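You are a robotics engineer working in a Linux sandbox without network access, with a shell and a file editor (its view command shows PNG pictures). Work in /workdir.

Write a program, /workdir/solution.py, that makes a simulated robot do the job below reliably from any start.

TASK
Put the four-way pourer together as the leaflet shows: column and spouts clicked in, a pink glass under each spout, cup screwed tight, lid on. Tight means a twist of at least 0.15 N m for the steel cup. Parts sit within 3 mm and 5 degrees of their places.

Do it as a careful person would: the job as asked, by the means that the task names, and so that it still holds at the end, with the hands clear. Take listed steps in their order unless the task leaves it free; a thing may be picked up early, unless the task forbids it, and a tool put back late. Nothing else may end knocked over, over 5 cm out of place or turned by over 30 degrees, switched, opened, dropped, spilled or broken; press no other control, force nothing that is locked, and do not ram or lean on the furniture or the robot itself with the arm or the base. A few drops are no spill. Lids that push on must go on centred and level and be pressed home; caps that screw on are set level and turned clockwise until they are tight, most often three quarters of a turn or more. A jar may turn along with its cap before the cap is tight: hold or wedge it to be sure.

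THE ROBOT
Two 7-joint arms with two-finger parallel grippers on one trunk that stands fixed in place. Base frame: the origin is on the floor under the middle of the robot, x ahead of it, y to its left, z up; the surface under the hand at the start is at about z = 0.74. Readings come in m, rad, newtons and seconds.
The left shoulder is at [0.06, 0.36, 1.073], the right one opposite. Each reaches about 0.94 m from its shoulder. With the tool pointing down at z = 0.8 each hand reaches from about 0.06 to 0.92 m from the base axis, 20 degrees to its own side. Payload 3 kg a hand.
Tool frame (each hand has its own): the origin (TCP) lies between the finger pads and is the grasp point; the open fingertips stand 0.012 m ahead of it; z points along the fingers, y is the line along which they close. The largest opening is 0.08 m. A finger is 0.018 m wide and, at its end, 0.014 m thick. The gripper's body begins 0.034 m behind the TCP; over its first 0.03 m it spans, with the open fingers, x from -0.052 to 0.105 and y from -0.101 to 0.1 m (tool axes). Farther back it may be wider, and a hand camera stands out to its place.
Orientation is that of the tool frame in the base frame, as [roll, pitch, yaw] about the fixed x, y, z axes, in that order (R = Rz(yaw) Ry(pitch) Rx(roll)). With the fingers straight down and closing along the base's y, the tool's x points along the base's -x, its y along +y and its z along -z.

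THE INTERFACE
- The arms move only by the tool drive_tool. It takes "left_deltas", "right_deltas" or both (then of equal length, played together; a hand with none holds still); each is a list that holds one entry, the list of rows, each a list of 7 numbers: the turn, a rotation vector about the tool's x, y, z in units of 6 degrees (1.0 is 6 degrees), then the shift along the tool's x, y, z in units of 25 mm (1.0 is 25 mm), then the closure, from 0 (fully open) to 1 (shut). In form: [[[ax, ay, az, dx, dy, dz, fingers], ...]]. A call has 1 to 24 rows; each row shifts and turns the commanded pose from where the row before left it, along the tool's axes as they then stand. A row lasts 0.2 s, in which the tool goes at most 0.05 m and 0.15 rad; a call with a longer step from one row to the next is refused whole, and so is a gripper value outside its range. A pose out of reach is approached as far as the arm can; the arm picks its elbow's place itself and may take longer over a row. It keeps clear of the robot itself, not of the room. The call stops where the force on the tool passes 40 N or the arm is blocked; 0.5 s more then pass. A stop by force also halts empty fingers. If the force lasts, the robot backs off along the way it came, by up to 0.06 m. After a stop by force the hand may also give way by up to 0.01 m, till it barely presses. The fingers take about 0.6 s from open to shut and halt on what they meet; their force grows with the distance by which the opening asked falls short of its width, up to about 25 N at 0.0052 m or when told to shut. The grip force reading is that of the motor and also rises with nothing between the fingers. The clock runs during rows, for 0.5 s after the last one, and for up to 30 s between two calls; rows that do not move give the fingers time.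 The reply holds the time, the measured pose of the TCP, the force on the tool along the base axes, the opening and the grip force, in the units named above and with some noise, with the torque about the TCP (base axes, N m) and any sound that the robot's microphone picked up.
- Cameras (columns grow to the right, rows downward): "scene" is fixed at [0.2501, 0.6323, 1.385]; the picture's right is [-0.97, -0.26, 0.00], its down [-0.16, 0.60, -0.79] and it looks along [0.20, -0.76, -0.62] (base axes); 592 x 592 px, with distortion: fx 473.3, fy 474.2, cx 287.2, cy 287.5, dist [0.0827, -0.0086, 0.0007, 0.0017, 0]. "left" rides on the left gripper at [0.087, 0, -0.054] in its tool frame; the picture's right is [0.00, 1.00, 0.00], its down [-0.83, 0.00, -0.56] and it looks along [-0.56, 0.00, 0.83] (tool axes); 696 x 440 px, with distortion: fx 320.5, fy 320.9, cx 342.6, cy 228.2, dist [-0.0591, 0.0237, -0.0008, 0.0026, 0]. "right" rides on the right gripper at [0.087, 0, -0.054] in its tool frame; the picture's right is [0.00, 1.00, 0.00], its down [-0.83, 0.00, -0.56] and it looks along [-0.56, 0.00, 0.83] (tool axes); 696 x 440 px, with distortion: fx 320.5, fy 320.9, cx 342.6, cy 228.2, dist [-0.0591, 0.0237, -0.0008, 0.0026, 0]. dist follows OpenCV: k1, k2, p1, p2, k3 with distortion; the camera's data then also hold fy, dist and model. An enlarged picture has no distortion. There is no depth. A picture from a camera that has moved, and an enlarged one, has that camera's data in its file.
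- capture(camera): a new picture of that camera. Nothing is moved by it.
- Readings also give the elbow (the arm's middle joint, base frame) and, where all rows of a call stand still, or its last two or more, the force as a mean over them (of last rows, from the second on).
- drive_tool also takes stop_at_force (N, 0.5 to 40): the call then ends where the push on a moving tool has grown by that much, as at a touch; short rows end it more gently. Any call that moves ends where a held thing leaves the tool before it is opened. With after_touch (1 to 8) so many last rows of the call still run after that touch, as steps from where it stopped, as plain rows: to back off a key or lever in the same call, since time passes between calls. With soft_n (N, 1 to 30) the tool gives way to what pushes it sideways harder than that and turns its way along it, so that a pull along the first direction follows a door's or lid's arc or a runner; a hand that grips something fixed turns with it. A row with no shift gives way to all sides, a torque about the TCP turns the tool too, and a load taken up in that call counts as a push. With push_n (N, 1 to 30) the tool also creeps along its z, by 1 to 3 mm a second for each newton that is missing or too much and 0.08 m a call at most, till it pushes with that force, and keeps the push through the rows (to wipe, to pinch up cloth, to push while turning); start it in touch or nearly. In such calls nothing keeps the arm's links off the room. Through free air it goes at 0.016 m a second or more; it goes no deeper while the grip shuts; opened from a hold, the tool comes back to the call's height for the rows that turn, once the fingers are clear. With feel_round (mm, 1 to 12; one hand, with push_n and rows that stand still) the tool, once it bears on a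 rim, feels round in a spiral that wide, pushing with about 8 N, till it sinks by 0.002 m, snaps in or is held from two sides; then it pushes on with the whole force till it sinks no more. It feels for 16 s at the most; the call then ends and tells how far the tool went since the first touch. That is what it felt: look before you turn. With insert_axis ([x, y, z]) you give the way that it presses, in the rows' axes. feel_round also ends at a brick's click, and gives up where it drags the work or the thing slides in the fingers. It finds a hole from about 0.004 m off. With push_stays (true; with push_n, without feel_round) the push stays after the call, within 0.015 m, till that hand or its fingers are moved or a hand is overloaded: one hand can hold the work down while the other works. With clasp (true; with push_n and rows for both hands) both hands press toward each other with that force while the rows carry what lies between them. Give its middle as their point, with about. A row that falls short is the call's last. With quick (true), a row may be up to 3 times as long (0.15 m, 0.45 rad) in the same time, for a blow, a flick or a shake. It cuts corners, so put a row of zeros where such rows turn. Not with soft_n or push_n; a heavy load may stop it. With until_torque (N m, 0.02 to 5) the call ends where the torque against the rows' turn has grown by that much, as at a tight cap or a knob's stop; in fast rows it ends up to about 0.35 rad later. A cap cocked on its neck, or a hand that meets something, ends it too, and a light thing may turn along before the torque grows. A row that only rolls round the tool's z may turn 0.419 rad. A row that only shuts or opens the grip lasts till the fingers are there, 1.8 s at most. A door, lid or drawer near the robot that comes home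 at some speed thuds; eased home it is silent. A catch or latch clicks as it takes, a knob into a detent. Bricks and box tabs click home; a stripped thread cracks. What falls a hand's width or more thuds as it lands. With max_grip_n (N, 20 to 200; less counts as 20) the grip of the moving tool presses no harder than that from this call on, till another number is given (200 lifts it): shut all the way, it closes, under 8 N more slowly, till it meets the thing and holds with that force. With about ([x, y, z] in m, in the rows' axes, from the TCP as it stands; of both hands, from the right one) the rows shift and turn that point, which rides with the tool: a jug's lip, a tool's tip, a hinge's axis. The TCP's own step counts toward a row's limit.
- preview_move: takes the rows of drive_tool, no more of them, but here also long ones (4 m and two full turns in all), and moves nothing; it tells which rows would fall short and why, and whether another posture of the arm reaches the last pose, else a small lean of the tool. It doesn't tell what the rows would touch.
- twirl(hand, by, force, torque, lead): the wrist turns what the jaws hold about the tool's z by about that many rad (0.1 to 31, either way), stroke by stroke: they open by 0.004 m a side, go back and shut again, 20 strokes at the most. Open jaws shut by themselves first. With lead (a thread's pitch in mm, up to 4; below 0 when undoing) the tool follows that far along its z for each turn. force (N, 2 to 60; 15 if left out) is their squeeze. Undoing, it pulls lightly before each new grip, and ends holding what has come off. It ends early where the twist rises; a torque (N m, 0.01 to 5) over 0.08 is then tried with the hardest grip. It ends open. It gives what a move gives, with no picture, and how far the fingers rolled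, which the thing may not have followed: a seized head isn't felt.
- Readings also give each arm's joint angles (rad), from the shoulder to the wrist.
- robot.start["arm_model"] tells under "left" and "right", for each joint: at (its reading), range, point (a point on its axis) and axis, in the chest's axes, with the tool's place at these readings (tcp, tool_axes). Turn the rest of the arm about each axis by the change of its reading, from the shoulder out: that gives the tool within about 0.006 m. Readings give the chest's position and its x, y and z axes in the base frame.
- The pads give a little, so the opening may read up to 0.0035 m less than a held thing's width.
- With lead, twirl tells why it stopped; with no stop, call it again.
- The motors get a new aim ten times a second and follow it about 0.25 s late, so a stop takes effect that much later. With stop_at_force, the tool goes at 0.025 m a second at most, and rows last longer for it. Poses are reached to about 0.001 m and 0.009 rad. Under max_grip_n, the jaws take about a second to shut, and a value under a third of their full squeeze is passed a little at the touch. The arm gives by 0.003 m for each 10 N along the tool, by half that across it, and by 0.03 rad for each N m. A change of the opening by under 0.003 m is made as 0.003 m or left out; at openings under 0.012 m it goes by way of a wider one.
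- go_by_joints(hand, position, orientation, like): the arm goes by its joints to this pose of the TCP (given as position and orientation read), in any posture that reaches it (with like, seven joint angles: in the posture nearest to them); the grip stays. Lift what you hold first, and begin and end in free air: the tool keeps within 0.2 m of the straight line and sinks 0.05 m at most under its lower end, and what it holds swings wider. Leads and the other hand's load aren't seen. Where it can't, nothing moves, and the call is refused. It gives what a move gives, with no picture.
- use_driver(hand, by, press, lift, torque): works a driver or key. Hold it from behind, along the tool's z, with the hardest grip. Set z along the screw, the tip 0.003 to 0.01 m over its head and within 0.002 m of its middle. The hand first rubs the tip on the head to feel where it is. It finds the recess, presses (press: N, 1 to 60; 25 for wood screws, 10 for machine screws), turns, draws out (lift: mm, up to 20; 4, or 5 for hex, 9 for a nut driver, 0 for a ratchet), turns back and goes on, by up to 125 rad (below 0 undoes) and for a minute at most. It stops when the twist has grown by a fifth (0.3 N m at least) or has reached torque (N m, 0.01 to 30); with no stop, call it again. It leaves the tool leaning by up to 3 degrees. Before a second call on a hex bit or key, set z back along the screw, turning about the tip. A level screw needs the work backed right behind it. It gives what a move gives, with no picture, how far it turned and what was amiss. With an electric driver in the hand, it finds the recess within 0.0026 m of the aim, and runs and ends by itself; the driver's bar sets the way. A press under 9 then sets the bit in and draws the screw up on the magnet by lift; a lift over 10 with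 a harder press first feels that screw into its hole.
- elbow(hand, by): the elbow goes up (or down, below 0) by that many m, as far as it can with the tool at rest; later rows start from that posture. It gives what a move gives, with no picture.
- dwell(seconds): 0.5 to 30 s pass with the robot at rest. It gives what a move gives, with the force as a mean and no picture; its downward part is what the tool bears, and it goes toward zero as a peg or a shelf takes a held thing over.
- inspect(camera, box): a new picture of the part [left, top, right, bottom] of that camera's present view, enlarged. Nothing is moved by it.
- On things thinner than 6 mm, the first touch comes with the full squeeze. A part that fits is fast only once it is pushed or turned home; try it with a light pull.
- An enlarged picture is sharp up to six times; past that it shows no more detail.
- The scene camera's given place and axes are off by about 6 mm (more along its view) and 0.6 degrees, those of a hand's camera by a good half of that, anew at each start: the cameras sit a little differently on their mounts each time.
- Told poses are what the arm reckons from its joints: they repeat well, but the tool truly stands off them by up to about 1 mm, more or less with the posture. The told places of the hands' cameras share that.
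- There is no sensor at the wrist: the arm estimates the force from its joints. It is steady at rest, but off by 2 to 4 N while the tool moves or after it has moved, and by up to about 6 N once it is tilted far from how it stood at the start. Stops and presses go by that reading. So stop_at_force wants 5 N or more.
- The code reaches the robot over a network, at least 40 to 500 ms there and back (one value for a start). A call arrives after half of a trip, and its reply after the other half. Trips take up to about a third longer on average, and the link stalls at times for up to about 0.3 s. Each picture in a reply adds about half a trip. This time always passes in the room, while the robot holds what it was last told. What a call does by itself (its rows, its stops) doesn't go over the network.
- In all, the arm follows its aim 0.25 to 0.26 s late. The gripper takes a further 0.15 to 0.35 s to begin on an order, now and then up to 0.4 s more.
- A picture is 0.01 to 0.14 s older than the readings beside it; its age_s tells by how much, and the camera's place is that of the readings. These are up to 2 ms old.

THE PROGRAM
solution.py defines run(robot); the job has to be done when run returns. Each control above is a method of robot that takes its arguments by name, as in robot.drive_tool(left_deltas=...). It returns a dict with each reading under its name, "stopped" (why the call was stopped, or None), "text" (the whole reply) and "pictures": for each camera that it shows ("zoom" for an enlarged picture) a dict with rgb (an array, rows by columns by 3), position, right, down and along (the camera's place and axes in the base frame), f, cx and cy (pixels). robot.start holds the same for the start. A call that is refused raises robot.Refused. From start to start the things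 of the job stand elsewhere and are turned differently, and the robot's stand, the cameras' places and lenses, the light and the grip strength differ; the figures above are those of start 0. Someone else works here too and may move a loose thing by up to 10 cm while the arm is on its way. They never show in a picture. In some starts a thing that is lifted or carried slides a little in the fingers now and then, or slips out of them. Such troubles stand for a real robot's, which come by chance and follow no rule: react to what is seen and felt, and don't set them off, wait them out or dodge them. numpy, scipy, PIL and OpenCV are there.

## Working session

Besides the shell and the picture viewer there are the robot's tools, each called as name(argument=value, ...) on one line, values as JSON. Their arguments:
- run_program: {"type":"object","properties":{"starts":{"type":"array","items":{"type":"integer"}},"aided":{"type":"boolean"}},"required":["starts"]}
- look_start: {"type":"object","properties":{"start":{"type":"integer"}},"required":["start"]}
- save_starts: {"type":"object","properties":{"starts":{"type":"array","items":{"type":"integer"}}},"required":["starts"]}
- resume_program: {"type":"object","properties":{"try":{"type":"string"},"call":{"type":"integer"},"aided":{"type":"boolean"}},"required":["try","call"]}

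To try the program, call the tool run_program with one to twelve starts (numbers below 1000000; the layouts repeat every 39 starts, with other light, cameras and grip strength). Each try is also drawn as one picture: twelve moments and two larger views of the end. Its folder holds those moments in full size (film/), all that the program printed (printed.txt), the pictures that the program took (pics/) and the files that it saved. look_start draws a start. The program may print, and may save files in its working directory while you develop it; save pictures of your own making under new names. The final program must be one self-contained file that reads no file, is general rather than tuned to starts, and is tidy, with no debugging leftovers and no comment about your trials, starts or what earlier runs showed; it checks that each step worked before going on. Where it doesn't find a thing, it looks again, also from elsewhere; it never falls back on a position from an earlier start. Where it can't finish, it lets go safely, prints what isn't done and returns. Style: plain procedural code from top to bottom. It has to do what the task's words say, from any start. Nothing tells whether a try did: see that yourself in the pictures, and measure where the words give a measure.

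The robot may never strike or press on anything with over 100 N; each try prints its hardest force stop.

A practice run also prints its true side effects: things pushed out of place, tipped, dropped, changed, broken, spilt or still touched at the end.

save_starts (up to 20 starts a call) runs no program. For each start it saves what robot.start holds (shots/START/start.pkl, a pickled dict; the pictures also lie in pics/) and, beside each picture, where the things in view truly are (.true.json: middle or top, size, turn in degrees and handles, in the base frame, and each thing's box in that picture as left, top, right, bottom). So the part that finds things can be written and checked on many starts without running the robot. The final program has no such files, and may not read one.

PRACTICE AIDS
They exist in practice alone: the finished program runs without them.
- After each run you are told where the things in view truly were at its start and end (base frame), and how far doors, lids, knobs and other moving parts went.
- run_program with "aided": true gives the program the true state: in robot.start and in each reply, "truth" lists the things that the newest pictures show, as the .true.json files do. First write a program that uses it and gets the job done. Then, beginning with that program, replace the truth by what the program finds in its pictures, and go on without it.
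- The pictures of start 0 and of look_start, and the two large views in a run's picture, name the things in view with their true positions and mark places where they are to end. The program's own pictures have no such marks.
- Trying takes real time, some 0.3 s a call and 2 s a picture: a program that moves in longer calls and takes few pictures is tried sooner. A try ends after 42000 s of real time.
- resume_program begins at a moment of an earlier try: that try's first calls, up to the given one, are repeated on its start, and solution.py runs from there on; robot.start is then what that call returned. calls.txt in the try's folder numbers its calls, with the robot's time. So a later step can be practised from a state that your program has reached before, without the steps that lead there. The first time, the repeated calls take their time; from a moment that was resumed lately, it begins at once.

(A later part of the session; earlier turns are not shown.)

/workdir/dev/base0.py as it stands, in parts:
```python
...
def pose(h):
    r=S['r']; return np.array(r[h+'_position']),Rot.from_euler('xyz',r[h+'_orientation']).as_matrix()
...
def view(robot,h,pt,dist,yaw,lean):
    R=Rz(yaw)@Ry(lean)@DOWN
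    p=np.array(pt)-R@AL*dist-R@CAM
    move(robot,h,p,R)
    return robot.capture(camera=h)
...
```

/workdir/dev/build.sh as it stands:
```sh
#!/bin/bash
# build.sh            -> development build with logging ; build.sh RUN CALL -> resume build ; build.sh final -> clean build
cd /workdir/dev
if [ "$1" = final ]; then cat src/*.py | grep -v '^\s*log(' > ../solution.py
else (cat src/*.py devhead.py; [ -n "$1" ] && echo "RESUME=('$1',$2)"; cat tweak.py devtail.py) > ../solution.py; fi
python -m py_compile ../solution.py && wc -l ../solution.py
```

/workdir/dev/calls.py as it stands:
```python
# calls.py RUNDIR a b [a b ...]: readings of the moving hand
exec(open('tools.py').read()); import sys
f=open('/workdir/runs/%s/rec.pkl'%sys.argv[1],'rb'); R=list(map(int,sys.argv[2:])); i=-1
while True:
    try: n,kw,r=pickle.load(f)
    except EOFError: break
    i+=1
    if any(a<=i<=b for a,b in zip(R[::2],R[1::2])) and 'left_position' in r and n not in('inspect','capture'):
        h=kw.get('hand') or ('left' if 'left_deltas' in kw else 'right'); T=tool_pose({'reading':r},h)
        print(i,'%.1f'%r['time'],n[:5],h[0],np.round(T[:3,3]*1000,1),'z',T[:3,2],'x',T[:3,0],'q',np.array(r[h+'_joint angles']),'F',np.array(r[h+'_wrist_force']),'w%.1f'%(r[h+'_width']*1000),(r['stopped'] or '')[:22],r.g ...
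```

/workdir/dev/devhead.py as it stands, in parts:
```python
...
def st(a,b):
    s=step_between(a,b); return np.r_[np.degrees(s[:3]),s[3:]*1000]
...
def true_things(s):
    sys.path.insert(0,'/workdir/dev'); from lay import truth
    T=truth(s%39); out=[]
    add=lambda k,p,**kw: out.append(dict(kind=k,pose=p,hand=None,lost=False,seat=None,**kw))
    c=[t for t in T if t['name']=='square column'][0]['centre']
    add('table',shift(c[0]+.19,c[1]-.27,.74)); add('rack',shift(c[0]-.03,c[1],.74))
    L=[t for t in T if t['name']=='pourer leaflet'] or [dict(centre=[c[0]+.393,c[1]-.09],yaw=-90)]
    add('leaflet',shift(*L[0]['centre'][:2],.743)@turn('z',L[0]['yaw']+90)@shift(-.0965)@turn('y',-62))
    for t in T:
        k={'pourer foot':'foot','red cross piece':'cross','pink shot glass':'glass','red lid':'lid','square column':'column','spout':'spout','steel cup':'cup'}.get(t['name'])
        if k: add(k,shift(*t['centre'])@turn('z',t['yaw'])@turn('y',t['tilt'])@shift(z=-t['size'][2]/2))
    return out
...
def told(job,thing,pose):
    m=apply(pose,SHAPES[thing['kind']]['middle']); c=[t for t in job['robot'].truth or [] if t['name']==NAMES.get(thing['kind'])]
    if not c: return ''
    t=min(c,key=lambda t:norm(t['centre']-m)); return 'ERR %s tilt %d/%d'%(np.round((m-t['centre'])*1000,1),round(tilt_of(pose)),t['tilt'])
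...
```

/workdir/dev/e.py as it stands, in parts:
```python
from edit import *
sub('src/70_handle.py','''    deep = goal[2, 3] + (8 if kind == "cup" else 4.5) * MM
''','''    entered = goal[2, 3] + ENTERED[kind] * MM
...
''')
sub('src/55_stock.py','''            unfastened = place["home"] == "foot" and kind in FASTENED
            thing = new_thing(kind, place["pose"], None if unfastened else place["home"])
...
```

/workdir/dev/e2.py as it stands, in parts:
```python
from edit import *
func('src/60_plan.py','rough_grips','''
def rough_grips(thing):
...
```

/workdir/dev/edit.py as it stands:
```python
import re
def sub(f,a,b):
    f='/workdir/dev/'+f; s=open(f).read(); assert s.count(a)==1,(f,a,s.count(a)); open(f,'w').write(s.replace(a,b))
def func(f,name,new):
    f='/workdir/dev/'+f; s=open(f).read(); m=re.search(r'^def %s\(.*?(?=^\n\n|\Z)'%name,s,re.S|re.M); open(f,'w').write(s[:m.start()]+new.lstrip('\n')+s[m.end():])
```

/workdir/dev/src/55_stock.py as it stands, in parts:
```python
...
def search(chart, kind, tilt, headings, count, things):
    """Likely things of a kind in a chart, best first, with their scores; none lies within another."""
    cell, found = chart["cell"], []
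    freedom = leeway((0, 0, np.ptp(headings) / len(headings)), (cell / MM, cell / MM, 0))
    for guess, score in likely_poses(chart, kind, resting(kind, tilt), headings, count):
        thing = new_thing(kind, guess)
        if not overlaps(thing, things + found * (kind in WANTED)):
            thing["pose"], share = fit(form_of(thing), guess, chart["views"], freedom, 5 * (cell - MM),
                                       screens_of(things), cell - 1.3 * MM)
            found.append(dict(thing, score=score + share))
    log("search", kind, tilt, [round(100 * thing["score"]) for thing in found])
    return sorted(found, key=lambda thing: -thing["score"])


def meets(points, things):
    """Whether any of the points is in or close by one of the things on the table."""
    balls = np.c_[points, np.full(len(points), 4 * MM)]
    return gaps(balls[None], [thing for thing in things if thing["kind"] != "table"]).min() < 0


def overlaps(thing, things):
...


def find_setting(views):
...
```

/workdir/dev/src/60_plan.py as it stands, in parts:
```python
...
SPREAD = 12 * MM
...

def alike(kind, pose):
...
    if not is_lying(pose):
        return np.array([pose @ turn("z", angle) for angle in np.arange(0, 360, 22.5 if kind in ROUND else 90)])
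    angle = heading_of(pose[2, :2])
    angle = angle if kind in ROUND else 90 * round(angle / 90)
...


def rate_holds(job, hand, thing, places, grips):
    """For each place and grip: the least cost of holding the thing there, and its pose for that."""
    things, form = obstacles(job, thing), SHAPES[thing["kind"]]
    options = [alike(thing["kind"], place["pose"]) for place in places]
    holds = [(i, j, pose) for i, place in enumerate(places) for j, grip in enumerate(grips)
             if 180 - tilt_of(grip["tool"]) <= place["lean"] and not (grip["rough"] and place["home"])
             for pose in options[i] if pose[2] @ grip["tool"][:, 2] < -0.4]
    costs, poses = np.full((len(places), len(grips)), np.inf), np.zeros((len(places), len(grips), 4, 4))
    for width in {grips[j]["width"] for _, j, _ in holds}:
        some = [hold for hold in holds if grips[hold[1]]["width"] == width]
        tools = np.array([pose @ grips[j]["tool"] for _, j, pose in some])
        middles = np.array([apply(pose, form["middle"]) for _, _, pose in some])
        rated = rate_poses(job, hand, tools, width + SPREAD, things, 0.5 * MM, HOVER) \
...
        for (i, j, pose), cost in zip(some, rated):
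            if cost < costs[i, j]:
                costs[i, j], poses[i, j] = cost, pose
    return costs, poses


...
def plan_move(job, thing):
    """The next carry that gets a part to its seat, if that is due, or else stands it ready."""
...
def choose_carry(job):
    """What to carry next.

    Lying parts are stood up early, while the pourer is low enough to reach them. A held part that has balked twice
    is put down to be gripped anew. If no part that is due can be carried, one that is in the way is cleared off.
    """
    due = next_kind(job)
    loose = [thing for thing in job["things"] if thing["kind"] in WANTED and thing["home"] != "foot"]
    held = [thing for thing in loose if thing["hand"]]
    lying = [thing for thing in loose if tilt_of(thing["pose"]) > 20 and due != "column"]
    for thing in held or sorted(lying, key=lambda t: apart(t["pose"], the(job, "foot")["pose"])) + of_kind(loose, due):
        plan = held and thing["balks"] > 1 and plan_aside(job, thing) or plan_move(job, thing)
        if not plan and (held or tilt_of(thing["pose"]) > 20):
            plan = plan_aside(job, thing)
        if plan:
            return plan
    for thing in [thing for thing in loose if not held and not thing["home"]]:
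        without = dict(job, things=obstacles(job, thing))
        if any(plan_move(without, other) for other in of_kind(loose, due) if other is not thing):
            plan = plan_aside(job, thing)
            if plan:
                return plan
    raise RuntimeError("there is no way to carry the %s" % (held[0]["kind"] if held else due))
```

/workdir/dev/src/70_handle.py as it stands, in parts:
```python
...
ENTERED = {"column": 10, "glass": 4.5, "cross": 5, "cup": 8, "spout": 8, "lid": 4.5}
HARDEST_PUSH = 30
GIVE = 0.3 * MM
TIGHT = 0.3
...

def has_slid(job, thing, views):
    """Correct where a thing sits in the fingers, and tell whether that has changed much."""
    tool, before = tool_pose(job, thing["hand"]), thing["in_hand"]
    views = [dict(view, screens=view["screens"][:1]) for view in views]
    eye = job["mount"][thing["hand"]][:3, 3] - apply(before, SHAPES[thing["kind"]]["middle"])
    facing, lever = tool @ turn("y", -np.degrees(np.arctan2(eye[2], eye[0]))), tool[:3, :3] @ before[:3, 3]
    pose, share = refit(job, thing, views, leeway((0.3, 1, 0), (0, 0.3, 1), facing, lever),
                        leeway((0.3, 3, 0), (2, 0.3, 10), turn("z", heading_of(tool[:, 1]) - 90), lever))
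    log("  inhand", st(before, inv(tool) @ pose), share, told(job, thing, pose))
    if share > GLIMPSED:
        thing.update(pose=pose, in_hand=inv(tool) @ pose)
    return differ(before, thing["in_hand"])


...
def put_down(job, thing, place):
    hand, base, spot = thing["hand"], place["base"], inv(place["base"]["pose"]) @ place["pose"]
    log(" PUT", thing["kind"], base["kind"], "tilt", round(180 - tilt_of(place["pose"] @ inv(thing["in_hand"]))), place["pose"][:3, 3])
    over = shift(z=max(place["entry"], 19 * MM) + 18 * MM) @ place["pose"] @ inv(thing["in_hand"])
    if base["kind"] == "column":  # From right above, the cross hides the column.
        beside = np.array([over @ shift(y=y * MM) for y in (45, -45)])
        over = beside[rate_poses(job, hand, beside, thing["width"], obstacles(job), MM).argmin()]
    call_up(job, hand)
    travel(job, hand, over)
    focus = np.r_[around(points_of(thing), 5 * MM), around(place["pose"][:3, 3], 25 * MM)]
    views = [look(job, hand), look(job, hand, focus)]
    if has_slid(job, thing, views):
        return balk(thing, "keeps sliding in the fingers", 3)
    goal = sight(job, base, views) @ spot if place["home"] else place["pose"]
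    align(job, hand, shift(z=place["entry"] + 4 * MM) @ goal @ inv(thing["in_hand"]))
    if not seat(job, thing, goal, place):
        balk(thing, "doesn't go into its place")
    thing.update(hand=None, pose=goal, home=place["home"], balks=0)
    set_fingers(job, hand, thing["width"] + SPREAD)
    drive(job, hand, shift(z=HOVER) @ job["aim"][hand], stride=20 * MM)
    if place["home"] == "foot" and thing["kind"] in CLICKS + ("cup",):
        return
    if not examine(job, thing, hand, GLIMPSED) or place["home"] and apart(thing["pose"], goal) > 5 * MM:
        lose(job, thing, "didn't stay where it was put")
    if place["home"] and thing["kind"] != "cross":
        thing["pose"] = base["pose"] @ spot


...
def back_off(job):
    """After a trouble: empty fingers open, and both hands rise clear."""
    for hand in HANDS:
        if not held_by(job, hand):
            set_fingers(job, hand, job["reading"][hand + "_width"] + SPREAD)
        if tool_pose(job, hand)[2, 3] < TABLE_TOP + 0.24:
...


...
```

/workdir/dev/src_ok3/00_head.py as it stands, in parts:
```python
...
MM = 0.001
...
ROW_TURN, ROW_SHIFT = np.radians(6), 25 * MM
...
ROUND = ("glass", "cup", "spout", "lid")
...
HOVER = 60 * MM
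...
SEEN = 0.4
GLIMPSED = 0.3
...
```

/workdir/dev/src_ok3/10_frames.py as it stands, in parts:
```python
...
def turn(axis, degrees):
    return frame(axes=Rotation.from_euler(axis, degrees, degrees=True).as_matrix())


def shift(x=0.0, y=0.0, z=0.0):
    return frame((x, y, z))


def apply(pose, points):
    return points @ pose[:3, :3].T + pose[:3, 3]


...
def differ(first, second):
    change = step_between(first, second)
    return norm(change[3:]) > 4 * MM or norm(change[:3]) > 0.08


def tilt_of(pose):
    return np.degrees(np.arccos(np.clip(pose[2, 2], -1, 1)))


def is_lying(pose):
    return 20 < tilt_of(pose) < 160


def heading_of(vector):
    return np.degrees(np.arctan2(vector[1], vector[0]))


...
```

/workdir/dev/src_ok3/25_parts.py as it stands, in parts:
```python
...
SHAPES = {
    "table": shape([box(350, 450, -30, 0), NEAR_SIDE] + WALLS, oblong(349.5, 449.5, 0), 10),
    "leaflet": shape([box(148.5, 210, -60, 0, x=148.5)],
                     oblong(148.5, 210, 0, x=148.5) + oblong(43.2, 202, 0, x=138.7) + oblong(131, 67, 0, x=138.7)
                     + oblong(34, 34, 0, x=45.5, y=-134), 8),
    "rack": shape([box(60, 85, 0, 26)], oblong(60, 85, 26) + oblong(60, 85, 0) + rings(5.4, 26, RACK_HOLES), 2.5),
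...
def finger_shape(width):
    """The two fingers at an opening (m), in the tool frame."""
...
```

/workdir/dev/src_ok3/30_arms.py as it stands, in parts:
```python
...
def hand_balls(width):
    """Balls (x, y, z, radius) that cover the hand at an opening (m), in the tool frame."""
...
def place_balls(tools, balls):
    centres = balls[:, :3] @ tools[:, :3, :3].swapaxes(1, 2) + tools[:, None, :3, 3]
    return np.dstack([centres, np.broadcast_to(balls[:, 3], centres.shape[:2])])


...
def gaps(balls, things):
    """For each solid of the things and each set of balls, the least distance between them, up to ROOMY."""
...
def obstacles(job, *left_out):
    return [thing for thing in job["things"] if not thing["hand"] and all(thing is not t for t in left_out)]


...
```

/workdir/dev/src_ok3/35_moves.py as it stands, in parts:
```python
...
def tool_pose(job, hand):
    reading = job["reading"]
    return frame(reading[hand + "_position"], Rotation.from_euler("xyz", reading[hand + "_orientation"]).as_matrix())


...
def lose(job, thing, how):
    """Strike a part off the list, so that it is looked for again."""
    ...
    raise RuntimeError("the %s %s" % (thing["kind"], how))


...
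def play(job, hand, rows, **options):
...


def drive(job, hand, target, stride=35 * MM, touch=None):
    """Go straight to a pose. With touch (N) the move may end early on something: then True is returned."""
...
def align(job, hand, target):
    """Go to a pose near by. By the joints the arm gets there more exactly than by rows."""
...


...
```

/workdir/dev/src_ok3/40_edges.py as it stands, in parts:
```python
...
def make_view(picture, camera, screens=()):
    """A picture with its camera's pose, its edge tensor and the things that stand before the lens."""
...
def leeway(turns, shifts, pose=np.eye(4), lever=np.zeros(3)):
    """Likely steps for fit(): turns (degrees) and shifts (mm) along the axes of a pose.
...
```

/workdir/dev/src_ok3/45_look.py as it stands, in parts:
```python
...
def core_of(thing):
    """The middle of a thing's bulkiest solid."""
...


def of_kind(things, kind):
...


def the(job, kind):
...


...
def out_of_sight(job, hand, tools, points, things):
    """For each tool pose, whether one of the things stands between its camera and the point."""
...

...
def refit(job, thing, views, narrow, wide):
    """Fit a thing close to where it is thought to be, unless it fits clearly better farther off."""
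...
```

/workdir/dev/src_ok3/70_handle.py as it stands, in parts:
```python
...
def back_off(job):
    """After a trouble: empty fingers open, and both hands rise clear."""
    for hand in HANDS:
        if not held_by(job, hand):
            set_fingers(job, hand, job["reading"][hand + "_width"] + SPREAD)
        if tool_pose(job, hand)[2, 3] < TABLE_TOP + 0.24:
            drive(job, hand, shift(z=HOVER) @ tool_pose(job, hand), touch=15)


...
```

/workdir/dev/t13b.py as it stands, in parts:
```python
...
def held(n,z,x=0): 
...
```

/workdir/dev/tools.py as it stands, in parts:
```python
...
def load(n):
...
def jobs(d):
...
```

```bash
cd /workdir/dev && export OMP_NUM_THREADS=1 && cat > /tmp/e1.py <<'E'
import sys; sys.path.insert(0,'/workdir/dev')
from edit import *
func('src/55_stock.py','overlaps','''
def overlaps(thing, things):
    """Whether one of the things takes up a thing's core or, for a standing glass, the room under that."""
    depths = [0, 22 * MM] if thing["kind"] == "glass" and not is_lying(thing["pose"]) else [0]
    return meets(core_of(thing) - np.outer(depths, [0, 0, 1]), things)
''')
func('src/60_plan.py','alike','''
def alike(kind, pose):
    """The poses in which a part looks just the same and has its y level, or nearly so for a thick one that lies."""
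    if not is_lying(pose):
        return np.array([pose @ turn("z", angle) for angle in np.arange(0, 360, 22.5 if kind in ROUND else 90)])
    angle = heading_of(pose[2, :2])
    angle = angle if kind in ROUND else 90 * round(angle / 90)
    rolls = (0, -12, 12) if kind in ("cup", "glass") else (0,)
    return np.array([pose @ turn("z", angle + half + roll) for half in (0, 180) for roll in rolls])
''')
sub('src/60_plan.py','''            + 3 * out_of_sight(job, hand, shift(z=HOVER / 2) @ tools, middles, things)''','''            + 3 * out_of_sight(job, hand, shift(z=HOVER / 2) @ tools, middles, things) + 12 * np.abs(tools[:, 2, 1])''')
sub('src/70_handle.py','''            drive(job, hand, shift(z=HOVER) @ tool_pose(job, hand), touch=15)''','''            play(job, hand, 2 * [np.r_[0, 0, 0, tool_pose(job, hand)[2, :3] * HOVER / 2 / ROW_SHIFT]], stop_at_force=15)''')
E
python /tmp/e1.py && cat > /tmp/t1.py <<'E'
import os; os.chdir('/workdir/dev')
exec(open('tools.py').read()); exec(open('devhead.py').read())
J=jobs('/workdir/runs/029_start37'); 
for n,job in (J[2],J[-1]):
    job['ill_tried']=[]
    t=the(job,'cup'); t0=time.time(); p=plan_move(job,t); print(n,time.time()-t0)
    if p:
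        T=p['from']@p['grip']['tool']; print(p['cost'],p['hand'],p['grip']['rough'],180-tilt_of(p['grip']['tool']),T[:3],p['to']['base']['kind'],tilt_of(p['to']['pose']))
        print({o['kind']:round(gaps(place_balls(T[None],hand_balls(.056+SPREAD)),[o]).min()*1000) for o in obstacles(job,t)})
E
python /tmp/t1.py
```

```text
100 2.1717350482940674
20.294072221669303 right True 73.00000000000001 [[-0.62  0.78 -0.1   0.47]
 [ 0.78  0.6  -0.17 -0.46]
 [-0.07 -0.18 -0.98  0.78]] table 73.00000000000001
{'table': 11, 'leaflet': 40, 'foot': 40, 'rack': 40, 'column': 40, 'cross': 40, 'lid': 40, 'glass': 40, 'spare': 40, 'spout': 40}
337 2.9516043663024902
22.660331857598933 right True 73.00000000000001 [[-0.62  0.78 -0.1   0.47]
 [ 0.78  0.6  -0.17 -0.46]
 [-0.07 -0.18 -0.98  0.78]] table 73.00000000000001
{'table': 11, 'leaflet': 40, 'foot': 40, 'rack': 40, 'column': 40, 'cross': 40, 'lid': 40, 'glass': 40, 'spare': 40, 'spout': 40}
```

```bash
cd /workdir/dev && export OMP_NUM_THREADS=1 && for r in 16 20 24; do sed -i -E "s/rolls = \(0, -[0-9]+, [0-9]+\)/rolls = (0, -$r, $r)/" src/60_plan.py; echo == $r; python /tmp/t1.py | grep -v '^ \[ ' | cut -c1-90; done
```

```text
== 16
100 2.136307716369629
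20.81547904167339 right True 73.00000000000001 [[-0.61  0.78 -0.14  0.47]
 [-0.1  -0.24 -0.96  0.78]] table 73.00000000000001
{'table': 16, 'leaflet': 40, 'foot': 40, 'rack': 40, 'column': 40, 'cross': 40, 'lid': 40,
337 2.9929652214050293
20.06506168973634 right False 104.99999999999999 [[ 0.78 -0.53  0.33  0.47]
 [-0.34 -0.81 -0.48 -0.46]
{'table': 6, 'leaflet': 40, 'foot': 40, 'rack': 40, 'column': 40, 'cross': 40, 'lid': 40, 
== 20
100 2.059778928756714
19.945074994627728 right False 89.99999999999997 [[ 0.84 -0.54  0.08  0.47]
 [-0.46 -0.78 -0.43 -0.46]
{'table': 5, 'leaflet': 40, 'foot': 40, 'rack': 40, 'column': 40, 'cross': 40, 'lid': 40, 
337 2.8401710987091064
20.490931055211487 right False 89.99999999999997 [[ 0.84 -0.54  0.08  0.47]
 [-0.46 -0.78 -0.43 -0.46]
{'table': 5, 'leaflet': 40, 'foot': 40, 'rack': 40, 'column': 40, 'cross': 40, 'lid': 40, 
== 24
100 1.984351396560669
19.35269337696005 right False 75.0 [[-0.82  0.54 -0.18  0.47]
 [-0.06 -0.39 -0.92  0.77]] table 73.00000000000001
{'table': 4, 'leaflet': 40, 'foot': 40, 'rack': 40, 'column': 40, 'cross': 40, 'lid': 40, 
337 2.8831887245178223
21.183210519926156 right False 75.0 [[-0.82  0.54 -0.18  0.47]
 [-0.06 -0.39 -0.92  0.77]] table 73.00000000000001
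{'table': 4, 'leaflet': 40, 'foot': 40, 'rack': 40, 'column': 40, 'cross': 40, 'lid': 40, 
```

```bash
cd /workdir/dev && export OMP_NUM_THREADS=1 && sed -i -E "s/rolls = \(0, -[0-9]+, [0-9]+\)/rolls = (0, -16, 16)/" src/60_plan.py && python - <<'E'
import sys; sys.path.insert(0,'/workdir/dev')
from edit import *
sub('src/60_plan.py','''    raise RuntimeError("there is no way to carry the %s" % (held[0]["kind"] if held else due))''','''    if held:
        raise RuntimeError("there is no way to put the %s down" % held[0]["kind"])
    lose(job, of_kind(loose, due)[0], "can't be taken where it seems to be")''')
E
./build.sh; cat tweak.py | wc -c
```

```text
1669 ../solution.py
0
```

run_program(starts=[37,30], aided=true)

```text
start 37: the program ran to its end; ended at 1013 s after 597 calls; force stops 2, the hardest at 59 N; side effects: none; picture: runs/030_start37/film.png
truly, at the start (base frame, m): pourer foot middle [0.697, 0.013, 0.761], turned 99.0 degrees; red cross piece middle [0.685, 0.236, 0.746], turned 79.0 degrees; pink shot glass middle [0.552, -0.164, 0.772], turned 140.0 degrees; pink shot glass middle [0.678, -0.22, 0.772], turned -170.0 degrees; pink shot glass middle [0.501, -0.313, 0.772], turned -176.0 degrees; pink shot glass middle [0.47, -0.133, 0.772], turned 130.0 degrees; red lid middle [0.708, -0.325, 0.754], turned -90.0 degrees; square column middle [0.543, 0.186, 0.801], turned -90.0 degrees; spout middle [0.452, 0.0, 0.749], turned 102.0 degrees; spout middle [0.531, 0.036, 0.749], turned 121.0 degrees; spout middle [0.51, -0.046, 0.749], turned -102.0 degrees; spout middle [0.429, 0.047, 0.749], turned 175.0 degrees; steel cup middle [0.456, -0.457, 0.767], turned -158.0 degrees
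truly, at the end (base frame, m): pourer foot middle [0.696, 0.013, 0.761], turned 99.0 degrees; red cross piece middle [0.696, 0.012, 0.856], turned 99.0 degrees; pink shot glass middle [0.706, -0.046, 0.786], turned 125.0 degrees; pink shot glass middle [0.756, 0.023, 0.786], turned -164.0 degrees; pink shot glass middle [0.637, 0.003, 0.786], turned -170.0 degrees; pink shot glass middle [0.688, 0.07, 0.786], turned 161.0 degrees; red lid middle [0.697, 0.013, 0.938], turned -14.0 degrees; square column middle [0.696, 0.013, 0.818], turned -81.0 degrees; spout middle [0.755, 0.021, 0.861], turned 139.0 degrees; spout middle [0.705, -0.047, 0.861], turned 88.0 degrees; spout middle [0.637, 0.003, 0.861], turned 89.0 degrees; spout middle [0.687, 0.072, 0.861], turned -31.0 degrees; steel cup middle [0.696, 0.013, 0.897], turned -42.0 degrees
Trouble: the spout slipped out of the fingers
Trouble: the cup doesn't go into its place
Trouble: the cup doesn't go into its place
The pourer is complete.

start 30: the program ran to its end; ended at 910 s after 515 calls; force stops 0; side effects: none; picture: runs/030_start30/film.png
truly, at the start (base frame, m): pourer foot middle [0.514, -0.075, 0.761], turned 100.0 degrees; red cross piece middle [0.576, 0.206, 0.746], turned 1.0 degrees; pink shot glass middle [0.379, -0.254, 0.772], turned -14.0 degrees; pink shot glass middle [0.307, -0.387, 0.772], turned -61.0 degrees; pink shot glass middle [0.582, -0.235, 0.772], turned 15.0 degrees; pink shot glass middle [0.293, -0.15, 0.772], turned 45.0 degrees; red lid middle [0.61, -0.379, 0.754], turned -167.0 degrees; square column middle [0.393, 0.186, 0.801], turned -90.0 degrees; spout middle [0.266, 0.242, 0.749], turned 168.0 degrees; spout middle [0.292,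 0.116, 0.749], turned 177.0 degrees; spout middle [0.276, -0.002, 0.749], turned 115.0 degrees; spout middle [0.342, 0.017, 0.749], turned -133.0 degrees; steel cup middle [0.465, -0.366, 0.768], turned 3.0 degrees; pourer leaflet middle [0.808, 0.028, 0.873], turned -89.0 degrees; shot glass middle [0.753, -0.254, 0.772], turned 90.0 degrees; shot glass middle [0.815, -0.254, 0.772], turned -122.0 degrees
truly, at the end (base frame, m): pourer foot middle [0.514, -0.075, 0.761], turned 100.0 degrees; red cross piece middle [0.514, -0.075, 0.856], turned 10.0 degrees; pink shot glass middle [0.456, -0.085, 0.786], turned 152.0 degrees; pink shot glass middle [0.524, -0.135, 0.786], turned -143.0 degrees; pink shot glass middle [0.503, -0.016, 0.786], turned 160.0 degrees; pink shot glass middle [0.572, -0.066, 0.786], turned 55.0 degrees; red lid middle [0.514, -0.075, 0.938], turned -136.0 degrees; square column middle [0.514, -0.075, 0.818], turned -170.0 degrees; spout middle [0.524, -0.134, 0.861], turned 86.0 degrees; spout middle [0.454, -0.085, 0.861], turned 70.0 degrees; spout middle [0.573, -0.065, 0.861], turned 68.0 degrees; spout middle [0.503, -0.016, 0.861], turned 132.0 degrees; steel cup middle [0.514, -0.075, 0.897], turned 31.0 degrees
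The pourer is complete.
```

```bash
cd /workdir/dev && ./L 030_start37 'cup|TROUBLE|force on|slipped|felt|down' 210 | sed -n '1,200p' | grep -n -B6 -A3 -E 'TROUBLE|PICK cup' | cut -c1-230 | head -90
```

```text
4-[88 145] > drive_tool stopped in row 16: TOUCH
5-[88 145] down [0.06 -0.01 0.04 0.16 -0.36 1.7] [-0.5, 0.0, 0.9]
6-[112 186] > drive_tool stopped in row 8: TOUCH
7-[112 186] down [0.06 0.1 0.01 0.2 0.3 0.03] [1.9, -0.3, -0.4]
8-[134 220] > drive_tool stopped in row 15: TOUCH
9-[134 220] down [-0.11 -0.09 0.12 -0.09 -0.05 -0.07] [2.2, 2.3, 0.7]
10:[150 244] TROUBLE the spout slipped out of the fingers
11-[170 280] glimpse cup None 0.471
12-[193 315] > drive_tool stopped in row 11: TOUCH
13-[193 315] down [-0.29 -0.23 -0.15 0.21 -0.02 5.61] [0.3, -2.5, -1.8]
14-[195 327] felt [-0.39 -0.43 -0.4 0.77 -2.87 1.28] [1.1, -1.4, -1.8]
15-[217 360] > drive_tool stopped in row 15: TOUCH
16-[217 360] down [-0.2 -0.08 0.09 0.41 -0.07 -0.67] [1.0, -3.2, -2.5]
17-[245 399] > drive_tool stopped in row 16: TOUCH
18-[245 399] down [-0.05 -0.19 -0.04 0.98 0.27 -2.54] [0.3, -1.4, -2.2]
19:[248 401] PICK cup right 20.546 lean 73 tilt 15 0.064 [0.47 -0.46 0.77] to table
20-[254 412] examine cup [0.47 -0.46 0.77] [0. -0. -1.01 -0.48 1.31 0.] [0.68 0.2 0.2 0.19 0.19] ERR [-0.2 0.3 -0.3] tilt 73/70 
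21-[259 420] PUT cup table tilt 0 [0.52 -0.04 0.76]
22-[265 427] refit cup 0.074 [1.32 0.26 -0. -0.23 0.84 11.03] 0.088
23-[267 431] > drive_tool stopped in row 10: TOUCH
24-[267 431] down [0.05 -0. -0.31 -0.35 0.16 -3.14] [-0.8, 0.7, -0.5]
25-[270 433] examine cup [0.5 0. 0.77] [-0. -0. -26.1 -10.16 -1.78 0.] [0.61 0.2 0.18 0.18 0.17] ERR [1.1 -0.2 -0.3] tilt 73/70 
26:[270 433] PICK cup right 5.369 lean 45 tilt 28 0.056 [0.51 0.01 0.77] to table
27-[276 441] examine cup [0.51 0.01 0.77] [-0. -0. -0.51 -0.71 -0.19 0.] [0.56 0.24 0.21 0.17 0.17] ERR [-0.3 -0.3 -0.3] tilt 73/70 
28-[281 449] PUT cup table tilt 45 [0.6 -0.29 0.74]
29-[287 456] refit cup 0.425 [2.31 1.2 -0. -2.6 5.83 -0.12] 0.709
--
38-[357 540] > drive_tool stopped in row 9: TOUCH
39-[357 540] down [0.11 -0.02 -0.28 0.34 0.06 0.55] [-0.2, 1.4, -0.8]
40-[378 568] > drive_tool stopped in row 9: TOUCH
41-[378 568] down [0.21 -0.22 -0.08 0.57 0.55 1.9] [1.0, 0.4, -1.4]
42-[400 599] > drive_tool stopped in row 17: TOUCH
43-[400 599] down [-0.11 -0.18 0.11 0.42 0.22 -0.54] [1.1, 0.1, 2.7]
44:[403 602] PICK cup right 3.59 lean 0 tilt 0 0.056 [0.6 -0.29 0.79] to cross
45-[408 610] examine cup [0.6 -0.29 0.79] [0. 0. 1.4 -0.59 -0.65 0.] [0.48] ERR [0.3 -0. -0.9] tilt 0/0 
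46-[413 618] PUT cup cross tilt 0 [0.7 0.01 0.86]
47-[417 622] refit cup 0.095 [4.9 -8.04 0. 9.9 5.81 -1.96] 0.161
48-[419 624] > drive_tool stopped in row 3: the force on the tool passed its limit at 59 N (the readings are from after the stop)
49-[419 624] down [0.47 -1.12 0.15 3.99 2.84 35.91] [-0.9, -1.0, -7.4]
50-[421 632] felt [0.31 -1.08 -0.02 2.97 1.22 28.91] [1.0, -0.6, -2.2]
51:[421 632] TROUBLE the cup doesn't go into its place
52-[423 636] PUT cup cross tilt 0 [0.7 0.01 0.86]
53-[427 639] refit cup 0.17 [1.48 6.89 -0.01 -7.35 1.63 -4.25] 0.25
54-[429 642] > drive_tool stopped in row 3: the force on the tool passed its limit at 41 N (the readings are from after the stop)
55-[429 642] down [-0.12 0.27 -0.03 0.64 0.99 35.64] [-0.3, -1.1, -0.2]
56-[431 648] felt [-0.25 -0.23 0.09 2.71 -0.51 29.65] [-1.0, 0.1, -2.5]
57:[431 648] TROUBLE the cup doesn't go into its place
58-[433 653] PUT cup table tilt 0 [0.48 -0.05 0.74]
59-[437 657] refit cup 0.119 [0.35 0.22 0. -2.58 0.29 -23.19] 0.676
60-[437 657] PUT cup table tilt 0 [0.48 -0.05 0.74]
61-[444 664] > drive_tool stopped in row 9: TOUCH
62-[444 664] down [-0.06 -0.05 -0.12 0.49 -0.09 -0.8] [1.3, 1.6, -2.0]
63-[447 666] examine cup [0.48 -0.05 0.79] [0. 0. 1.69 -0.02 0.12 0.] [0.67] ERR [-0.2 1.3 -0.9] tilt 0/0 
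64:[447 666] PICK cup left 3.594 lean 0 tilt 0 0.056 [0.48 -0.05 0.79] to cross
65-[453 676] examine cup [0.48 -0.05 0.79] [0. 0. -1.38 0.16 -1.63 0.] [0.56] ERR [-0. -0.3 -0.9] tilt 0/0 
66-[458 683] PUT cup cross tilt 0 [0.7 0.01 0.86]
67-[464 688] refit cup 0.581 [0.14 0.13 -0. -0.54 1.09 1.66] 0.775
```

```bash
cd /workdir/dev && export OMP_NUM_THREADS=1; awk -F'[][ ]' '($2>=254 && $2<=270) || ($2>=408 && $2<=437)' ../runs/030_start37/log.txt | sed -E 's/ +/ /g' | cut -c1-200; python calls.py 030_start37 416 420; ls ../runs/030_start37/pics | wc -l; sed -n 30,80p tools.py
```

```text
[254 412] examine cup [ 0.47 -0.46 0.77] [ 0. -0. -1.01 -0.48 1.31 0. ] [0.68 0.2 0.2 0.19 0.19] ERR [-0.2 0.3 -0.3] tilt 73/70 
[259 420] lifted 0.054 40.2
[259 420] PUT cup table tilt 0 [ 0.52 -0.04 0.76]
[265 427] refit cup 0.074 [ 1.32 0.26 -0. -0.23 0.84 11.03] 0.088
[265 427] inhand [ 0.09 0.44 -0.08 -0.05 -0.17 -0.59] 0.074 ERR [ 6.7 -4.8 -3.4] tilt 73/77
[267 431] > drive_tool stopped in row 10 (right hand): the force on the tool changed by as much as was asked; the commanded pose now lies on the row's line, as far along as the tool got
[267 431] down [ 0.05 -0. -0.31 -0.35 0.16 -3.14] [-0.8, 0.7, -0.5]
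[270 433] examine cup [0.5 0. 0.77] [ -0. -0. -26.1 -10.16 -1.78 0. ] [0.61 0.2 0.18 0.18 0.17] ERR [ 1.1 -0.2 -0.3] tilt 73/70 
[270 433] --- cpu 43
[270 433] PICK cup right 5.369 lean 45 tilt 28 0.056 [0.51 0.01 0.77] to table
[408 610] examine cup [ 0.6 -0.29 0.79] [ 0. 0. 1.4 -0.59 -0.65 0. ] [0.48] ERR [ 0.3 -0. -0.9] tilt 0/0 
[413 618] lifted 0.054 37.8
[413 618] PUT cup cross tilt 0 [0.7 0.01 0.86]
[417 622] refit cup 0.095 [ 4.9 -8.04 0. 9.9 5.81 -1.96] 0.161
[417 622] inhand [ 0.01 -0.72 -0.01 -0.61 -0.05 -0.11] 0.095 ERR [ 1.4 1.2 35.1] tilt 1/1
[417 622] seen cross [ 0. 0. -0.31 1.14 1.16 -3.27] 0.531 ERR [ 1. 0.6 -2.4] tilt 0/0
[419 624] > drive_tool stopped in row 3 (right hand): the force on the tool passed its limit at 59 N (the readings are from after the stop); the commanded pose is now the measured one
[419 624] down [ 0.47 -1.12 0.15 3.99 2.84 35.91] [-0.9, -1.0, -7.4]
[420 631] > drive_tool the right tool went since the first touch: [-0.0018, -0.002, -0.0057] | stopped in row 14 (right hand): it sank and bears again, or is held from two sides; the commanded pose is
[420 631] force [1.2, -0.7, -1.7]
[421 632] felt [ 0.31 -1.08 -0.02 2.97 1.22 28.91] [1.0, -0.6, -2.2]
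[421 632] TROUBLE the cup doesn't go into its place
[421 632] --- cpu 52
[423 636] PUT cup cross tilt 0 [0.7 0.01 0.86]
[427 639] refit cup 0.17 [ 1.48 6.89 -0.01 -7.35 1.63 -4.25] 0.25
[427 639] inhand [ 0.18 0.65 -0.12 1.8 -0.39 1.89] 0.17 ERR [ 1.1 -0.5 19. ] tilt 1/1
[427 639] seen cross [ 0. 0. -0.26 0.02 -0.28 -0.86] 0.591 ERR [ 1. 0.4 -3.3] tilt 0/0
[429 642] > drive_tool stopped in row 3 (right hand): the force on the tool passed its limit at 41 N (the readings are from after the stop); the commanded pose is now the measured one
[429 642] down [-0.12 0.27 -0.03 0.64 0.99 35.64] [-0.3, -1.1, -0.2]
[430 648] > drive_tool the right tool went since the first touch: [0.0017, -0.0015, -0.006] | stopped in row 14 (right hand): it sank and bears again, or is held from two sides; the commanded pose is 
[430 648] force [-1.1, 0.3, -1.9]
[431 648] felt [-0.25 -0.23 0.09 2.71 -0.51 29.65] [-1.0, 0.1, -2.5]
[431 648] TROUBLE the cup doesn't go into its place
[431 648] --- cpu 53
[433 653] PUT cup table tilt 0 [ 0.48 -0.05 0.74]
[437 657] refit cup 0.119 [ 0.35 0.22 0. -2.58 0.29 -23.19] 0.676
[437 657] inhand [-0.35 0.22 -0. 2.46 0.29 23.2 ] 0.676 ERR [ 0.3 0.9 -2.1] tilt 0/0
[437 657] --- cpu 54
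[437 657] PUT cup table tilt 0 [ 0.48 -0.05 0.74]
418 623.4 go_by r [699.2  15.8 942.8] z [ 0.02  0.01 -1.  ] x [-0.85 -0.52 -0.02] q [ 0.4   0.74  0.18  1.32 -0.14  1.07  0.05] F [-0.9 -1.8 35. ] w53.9   
419 624.5 drive r [699.7  15.8 938.6] z [ 0.01  0.01 -1.  ] x [-0.85 -0.52 -0.02] q [ 0.4   0.74  0.18  1.33 -0.14  1.07  0.05] F [-0.9 -1.  -7.4] w54.1 stopped in row 3 (righ  
420 631.3 drive r [698.7  14.3 931.6] z [ 0.01  0.   -1.  ] x [-0.85 -0.52 -0.01] q [ 0.4   0.75  0.18  1.34 -0.14  1.06  0.06] F [ 1.2 -0.7 -1.7] w54.0 stopped in row 14 (rig  
248
            cv2.circle(im,tuple(int(x) for x in np.rint(((u+.5)*up-.5)*16)),14,(0,255,0) if ww>0.4 else (255,0,255),-1,cv2.LINE_AA,4)
    if crop and allp:
        a=np.vstack(allp)*up; c=(a.max(0)+a.min(0))/2; s=max((a.max(0)-a.min(0)).max()*1.25,40)
        im=cv2.resize(cv2.getRectSubPix(im,(int(s),int(s)),tuple(map(float,c))),(crop,crop),interpolation=cv2.INTER_AREA)
    return im
def grid(ims,cols,out='/workdir/dev/m.png'):
    h=max(i.shape[0] for i in ims);w=max(i.shape[1] for i in ims)
    M=np.zeros((h*((len(ims)+cols-1)//cols),w*cols,3),np.uint8)
    for i,im in enumerate(ims): M[i//cols*h:i//cols*h+im.shape[0],i%cols*w:i%cols*w+im.shape[1]]=im
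    Image.fromarray(M).save(out)
def st(a,b):
    s=step_between(a,b); return np.r_[np.degrees(s[:3]),s[3:]*1000]
NOM=frame((0.0865,0,-0.0538),np.c_[[0,1,0],unit(np.array([-0.8264,0,-0.5632])),unit(np.array([-0.5632,0,0.8264]))])
def bundle(build,x0,sig,tols=(1.0,0.6,0.35,0.2,0.15,0.15),verbose=True):
    """build(x)-> list of (form,pose,view); generic dims/poses fit"""
    x=np.array(x0,float); sig=np.array(sig,float); x0=x.copy()
    for tol in tols:
        base=build(x); obs=[]
        for form,pose,view in base:
            p=edge_profiles(form,pose,view,3*tol*MM,())
            if not p: obs.append(None); continue
            m,w=matches(p,np.zeros(6),tol*MM)
            P=outline(form,apply(inv(pose),view['camera'][:3,3]))[0]; U=project(view,apply(pose,P))[0]
            idx=norm(p['pixels'][:,None]-U[None],axis=2).argmin(1)
            obs.append((idx,p['normal'],p['pixels'],m,w,len(P)))
        def res(items):
            o=[]
            for (form,pose,view),ob in zip(items,obs):
                if ob is None: continue
                P=outline(form,apply(inv(pose),view['camera'][:3,3]))[0]
                if len(P)!=ob[5]: return None
                o.append(((project(view,apply(pose,P[ob[0]]))[0]-ob[2])*ob[1]).sum(1))
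            return np.concatenate(o)
        J=[]
        for i in range(len(x)):
            for e in (1e-3,-1e-3):
                y=x.copy(); y[i]+=e*sig[i]; r=res(build(y))
                if r is not None: break
            J.append(r/e if r is not None else 0*res(base))
        J=np.array(J).T; m=np.concatenate([o[3] for o in obs if o]); w=np.concatenate([o[4] for o in obs if o])
        H=(J.T*w)@J+np.eye(len(x)); x=x+sig*np.linalg.solve(H,(J.T*w)@m-(x-x0)/sig)
    if verbose: print('share %.2f rms %.2f'%(w.mean(),np.sqrt((w*m*m).sum()/w.sum())))
    return x,sig*np.sqrt(np.diag(inv(H)))
def d6(v): return np.r_[np.radians(v[:3]),np.array(v[3:6])*MM]
def survey_views(s,run=11,calibrated=True):
    P,C=load((run,s)); M=pickle.load(open(rundir((run,s))+'/mount.pkl','rb'))
    return [make_view(p,p['tool']@(M[p['hand']] if calibrated else CAMERA_MOUNT),[(finger_shape(p['width']),p['tool'])]) for p in P if 'zoom' not in p['file']]
def jobs(d):
    f=open(d+'/jobs.pkl','rb'); out=[]
    while True:
        try: out.append(pickle.load(f))
```

```bash
cd /workdir/dev && export OMP_NUM_THREADS=1; python stats.py 023 026 029 030 2>&1 | head -30; grep -h -B3 -E 'inhand .*\] 0\.[012][0-9]* ' ../runs/02[369]_*/log.txt | grep -E 'PUT|inhand' | sed -E 's/ +/ /g' | cut -c1-150 | head -30
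```

```text
down column>foot       29 [ 0.6   1.24  1.76 11.9  19.1 ]
down cross>column      26 [-0.81 -0.72 -0.16  9.27 10.6 ]
down cup>cross         27 [ 4.94  5.04  5.82 28.45 35.91]
down cup>table         36 [-3.14 -0.8   0.2   1.04  1.07]
down glass>foot        105 [-6.9  -0.8   0.23  0.93  1.9 ]
down glass>table       2 [-6.15 -5.85 -3.11 -0.37 -0.07]
down lid>cup           24 [1.85 2.24 4.14 5.42 5.96]
down spout>cross       103 [ 0.73  1.19  2.14 19.69 21.52]
down spout>rack        116 [-2.54 -1.05  0.01  5.91 18.71]
down spout>table       66 [-0.77 -0.49  0.03  0.48  1.23]
exam column pick       29 [0.51 0.54 0.61 0.72 0.75] xy [0.78 1.5  1.68] z [0.  1.1 2. ]
exam cross pick        27 [0.54 0.66 0.75 0.8  0.82] xy [0.72 1.49 1.97] z [-0.9  0.3  1.1]
exam cross>column      27 [0.45 0.48 0.62 0.73 0.88] xy [0.67 1.39 2.46] z [-0.6  0.8  2.3]
exam cup pick          70 [0.34 0.4  0.63 0.8  0.83] xy [0.85 4.99 6.21] z [-3.7  0.1  1.6]
exam cup>cross         1 [0.48 0.48 0.48 0.48 0.48] xy [0.5 0.5 0.5] z [-3.7 -3.7 -3.7]
exam cup>table         36 [0.39 0.46 0.61 0.87 0.95] xy [0.76 2.   2.62] z [-0.9  0.3  1.6]
exam glass pick        110 [0.53 0.6  0.8  0.87 0.89] xy [0.85 1.68 1.91] z [-0.9  0.3  1.1]
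exam glass>foot        107 [0.56 0.61 0.72 0.84 0.88] xy [0.98 2.   2.56] z [-2.5  0.1  1.8]
exam glass>table       2 [0.56 0.57 0.66 0.75 0.76] xy [1.27 1.64 1.68] z [-0.1  -0.05  0.  ]
exam lid pick          25 [0.47 0.47 0.56 0.71 0.73] xy [0.57 1.89 2.09] z [-1.2  0.   0.8]
exam lid>cup           25 [0.25 0.49 0.55 0.65 0.66] xy [  1.08   2.55 282.18] z [ -2.3   0.2 187.8]
exam spout pick        491 [0.2  0.57 0.66 0.86 0.93] xy [  0.8   18.26 244.55] z [-15.4   0.4   1.3]
exam spout>rack        117 [0.48 0.56 0.7  0.89 0.92] xy [0.78 2.25 3.31] z [-1.2  0.4  2.1]
exam spout>table       67 [0.21 0.6  0.7  0.86 0.87] xy [  0.6    1.53 218.39] z [-2.7  0.5  1.3]
inhand column>foot     29 [0.64 0.64 0.78 0.84 0.85] xy [0.78 1.53 1.61] z [-0.8  1.   2.6]
inhand cross>column    26 [0.47 0.48 0.57 0.65 0.68] xy [0.85 1.85 2.06] z [-0.8   0.65  2.1 ]
inhand cup>cross       29 [0.1  0.34 0.74 0.82 0.85] xy [0.58 1.33 1.84] z [-0.5  0.8 35.1]
inhand cup>table       39 [0.07 0.53 0.69 0.84 0.89] xy [0.86 1.72 8.24] z [-3.4  0.2  1.7]
inhand glass>foot      109 [0.46 0.51 0.63 0.88 0.97] xy [1.   2.13 2.97] z [-7.5  0.6  2.6]
inhand glass>table     2 [0.59 0.61 0.76 0.92 0.94] xy [2.15 2.19 2.19] z [-4.9  -2.05  0.8 ]
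[101 176] PUT spout table tilt 0 [ 0.52 -0.38 0.75]
[106 182] inhand [-0.01 -0.54 0. 1.15 0.63 1.8 ] 0.187 ERR [ 2.3 2. -1.6] tilt 90/89
[105 201] PUT spout table tilt 0 [0.67 0.24 0.75]
[111 208] inhand [ 0.04 0.04 -0.02 0.42 -0.11 0.65] 0.175 ERR [-4.2 6.5 -0.6] tilt 91/91
[256 410] PUT spout table tilt 1 [0.78 0.19 0.75]
[262 419] inhand [-0.02 0.09 0.02 -1.25 0.09 -1.68] 0.133 ERR [-8.4 3.9 2.6] tilt 91/76
[163 295] PUT spout table tilt 0 [0.73 0.29 0.75]
[168 301] inhand [ 0.01 0.15 -0.01 -0.62 0.07 -0.94] 0.106 ERR [6.7 7.3 2.7] tilt 91/87
[357 702] PUT spout table tilt 0 [ 0.41 -0.16 0.75]
[362 708] inhand [ 0.02 -0.21 -0.02 0.52 0.12 0.77] 0.147 ERR [-5.8 -1. -0.4] tilt 91/91
[227 438] PUT spout table tilt 0 [0.71 0.2 0.75]
[232 445] inhand [-0. 0.23 0. 0.53 -0.02 0.88] 0.135 ERR [-1.3 3.5 0.4] tilt 91/88
[169 259] PUT spout table tilt 0 [0.53 0.09 0.75]
[175 263] inhand [-0. -0.04 0. -1.07 0.08 -1.33] 0.097 ERR [ 5.2 -6.5 2.2] tilt 91/86
[230 392] PUT spout table tilt 0 [0.67 0.07 0.75]
[236 402] inhand [-0.04 -0.26 0.03 0.61 -0.04 0.85] 0.134 ERR [ 0.7 5.9 -0.3] tilt 91/90
[188 333] PUT spout table tilt 0 [ 0.73 -0.31 0.75]
[194 340] inhand [-0.02 -0.2 0.01 0.16 -0.01 0.22] 0.188 ERR [-2.6 4.6 1.9] tilt 91/91
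[274 467] PUT spout table tilt 0 [ 0.52 -0. 0.75]
[280 476] inhand [-0.02 0.14 0.01 0.43 0.14 0.7 ] 0.128 ERR [3.6 0.1 0.4] tilt 91/90
```

```bash
cd /workdir/dev && export OMP_NUM_THREADS=1 && python - <<'E'
import sys; sys.path.insert(0,'/workdir/dev')
from edit import *
func('src/70_handle.py','has_slid','''
def find_in_hand(job, thing, views):
    """Correct where a thing sits in the fingers, in which it may have slid down, and tell whether it was seen."""
    tool, in_hand = tool_pose(job, thing["hand"]), thing["in_hand"]
    views = [dict(view, screens=view["screens"][:1]) for view in views]
    eye = job["mount"][thing["hand"]][:3, 3] - apply(in_hand, SHAPES[thing["kind"]]["middle"])
    facing, lever = tool @ turn("y", -np.degrees(np.arctan2(eye[2], eye[0]))), tool[:3, :3] @ in_hand[:3, 3]
    narrow = leeway((0.3, 1, 0), (0, 0.3, 1), facing, lever)
    wide = leeway((0.3, 3, 0), (2, 0.3, 10), turn("z", heading_of(tool[:, 1]) - 90), lever)
    for sunk, enough in ((0, GLIMPSED), (25 * MM, SEEN)):
        pose, share = refit(job, dict(thing, pose=shift(z=-sunk) @ thing["pose"]), views, narrow, wide)
        log("  inhand", st(in_hand, inv(tool) @ pose), share, told(job, thing, pose))
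        if share > enough:
            thing.update(pose=pose, in_hand=inv(tool) @ pose)
            return True
    return False
''')
sub('src/70_handle.py','''    over = shift(z=max(place["entry"], 19 * MM) + 18 * MM) @ place["pose"] @ inv(thing["in_hand"])
''','''    in_hand = thing["in_hand"]
    over = shift(z=LOOK_HEIGHT) @ place["pose"] @ inv(in_hand)
''')
sub('src/70_handle.py','''    if has_slid(job, thing, views):
''','''    height = place["entry"] + 4 * MM if find_in_hand(job, thing, views) else LOOK_HEIGHT
    if differ(in_hand, thing["in_hand"]):
''')
sub('src/70_handle.py','''    align(job, hand, shift(z=place["entry"] + 4 * MM) @ goal''','''    align(job, hand, shift(z=height) @ goal''')
sub('src/70_handle.py','''HARDEST_PUSH = 30
''','''LOOK_HEIGHT = 41 * MM
HARDEST_PUSH = 30
''')
E
cat > /tmp/t2.py <<'E'
import os; os.chdir('/workdir/dev')
exec(open('tools.py').read()); exec(open('devhead.py').read())
log=lambda *a: print(*a); told=lambda *a:''
J=jobs('/workdir/runs/030_start37'); P,C=load((30,37))
job=[j for n,j in J if n==421][0]
for ns in ((416,417),(426,427)):
    cup=the(job,'cup'); ps=[p for p in P if p['n'] in ns]; job['reading']=ps[0]['r']; h=cup['hand']; ih=cup['in_hand'].copy()
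    cup['pose']=ps[0]['tool']@ih
    views=[make_view(p,p['tool']@job['mount'][h],[(finger_shape(p['width']),p['tool'])]) for p in ps]
    print(find_in_hand(job,cup,views)); cup['in_hand']=ih
E
python /tmp/t2.py
```

```text
    refit cup 0.09513807676624458 [ 4.9  -8.04  0.    9.9   5.81 -1.96] 0.16113415328890315
  inhand [ 0.01 -0.72 -0.01 -0.61 -0.05 -0.11] 0.09513807676624458 
    refit cup 0.1625083610006323 [  0.48   0.12  -0.    -0.85   0.11 -11.73] 0.7819098148730265
  inhand [-0.47 -0.15  0.    0.74  0.48 36.72] 0.7819098148730265 
True
    refit cup 0.16996149728784155 [ 1.48  6.89 -0.01 -7.35  1.63 -4.25] 0.2501045697378139
  inhand [ 0.18  0.65 -0.12  1.8  -0.39  1.89] 0.16996149728784155 
    refit cup 0.3878226940909942 [ 0.59  0.88  0.   -3.4   1.11  1.85] 0.7588458074110556
  inhand [-0.36  1.   -0.01  3.36  0.3  23.18] 0.7588458074110556 
True
```

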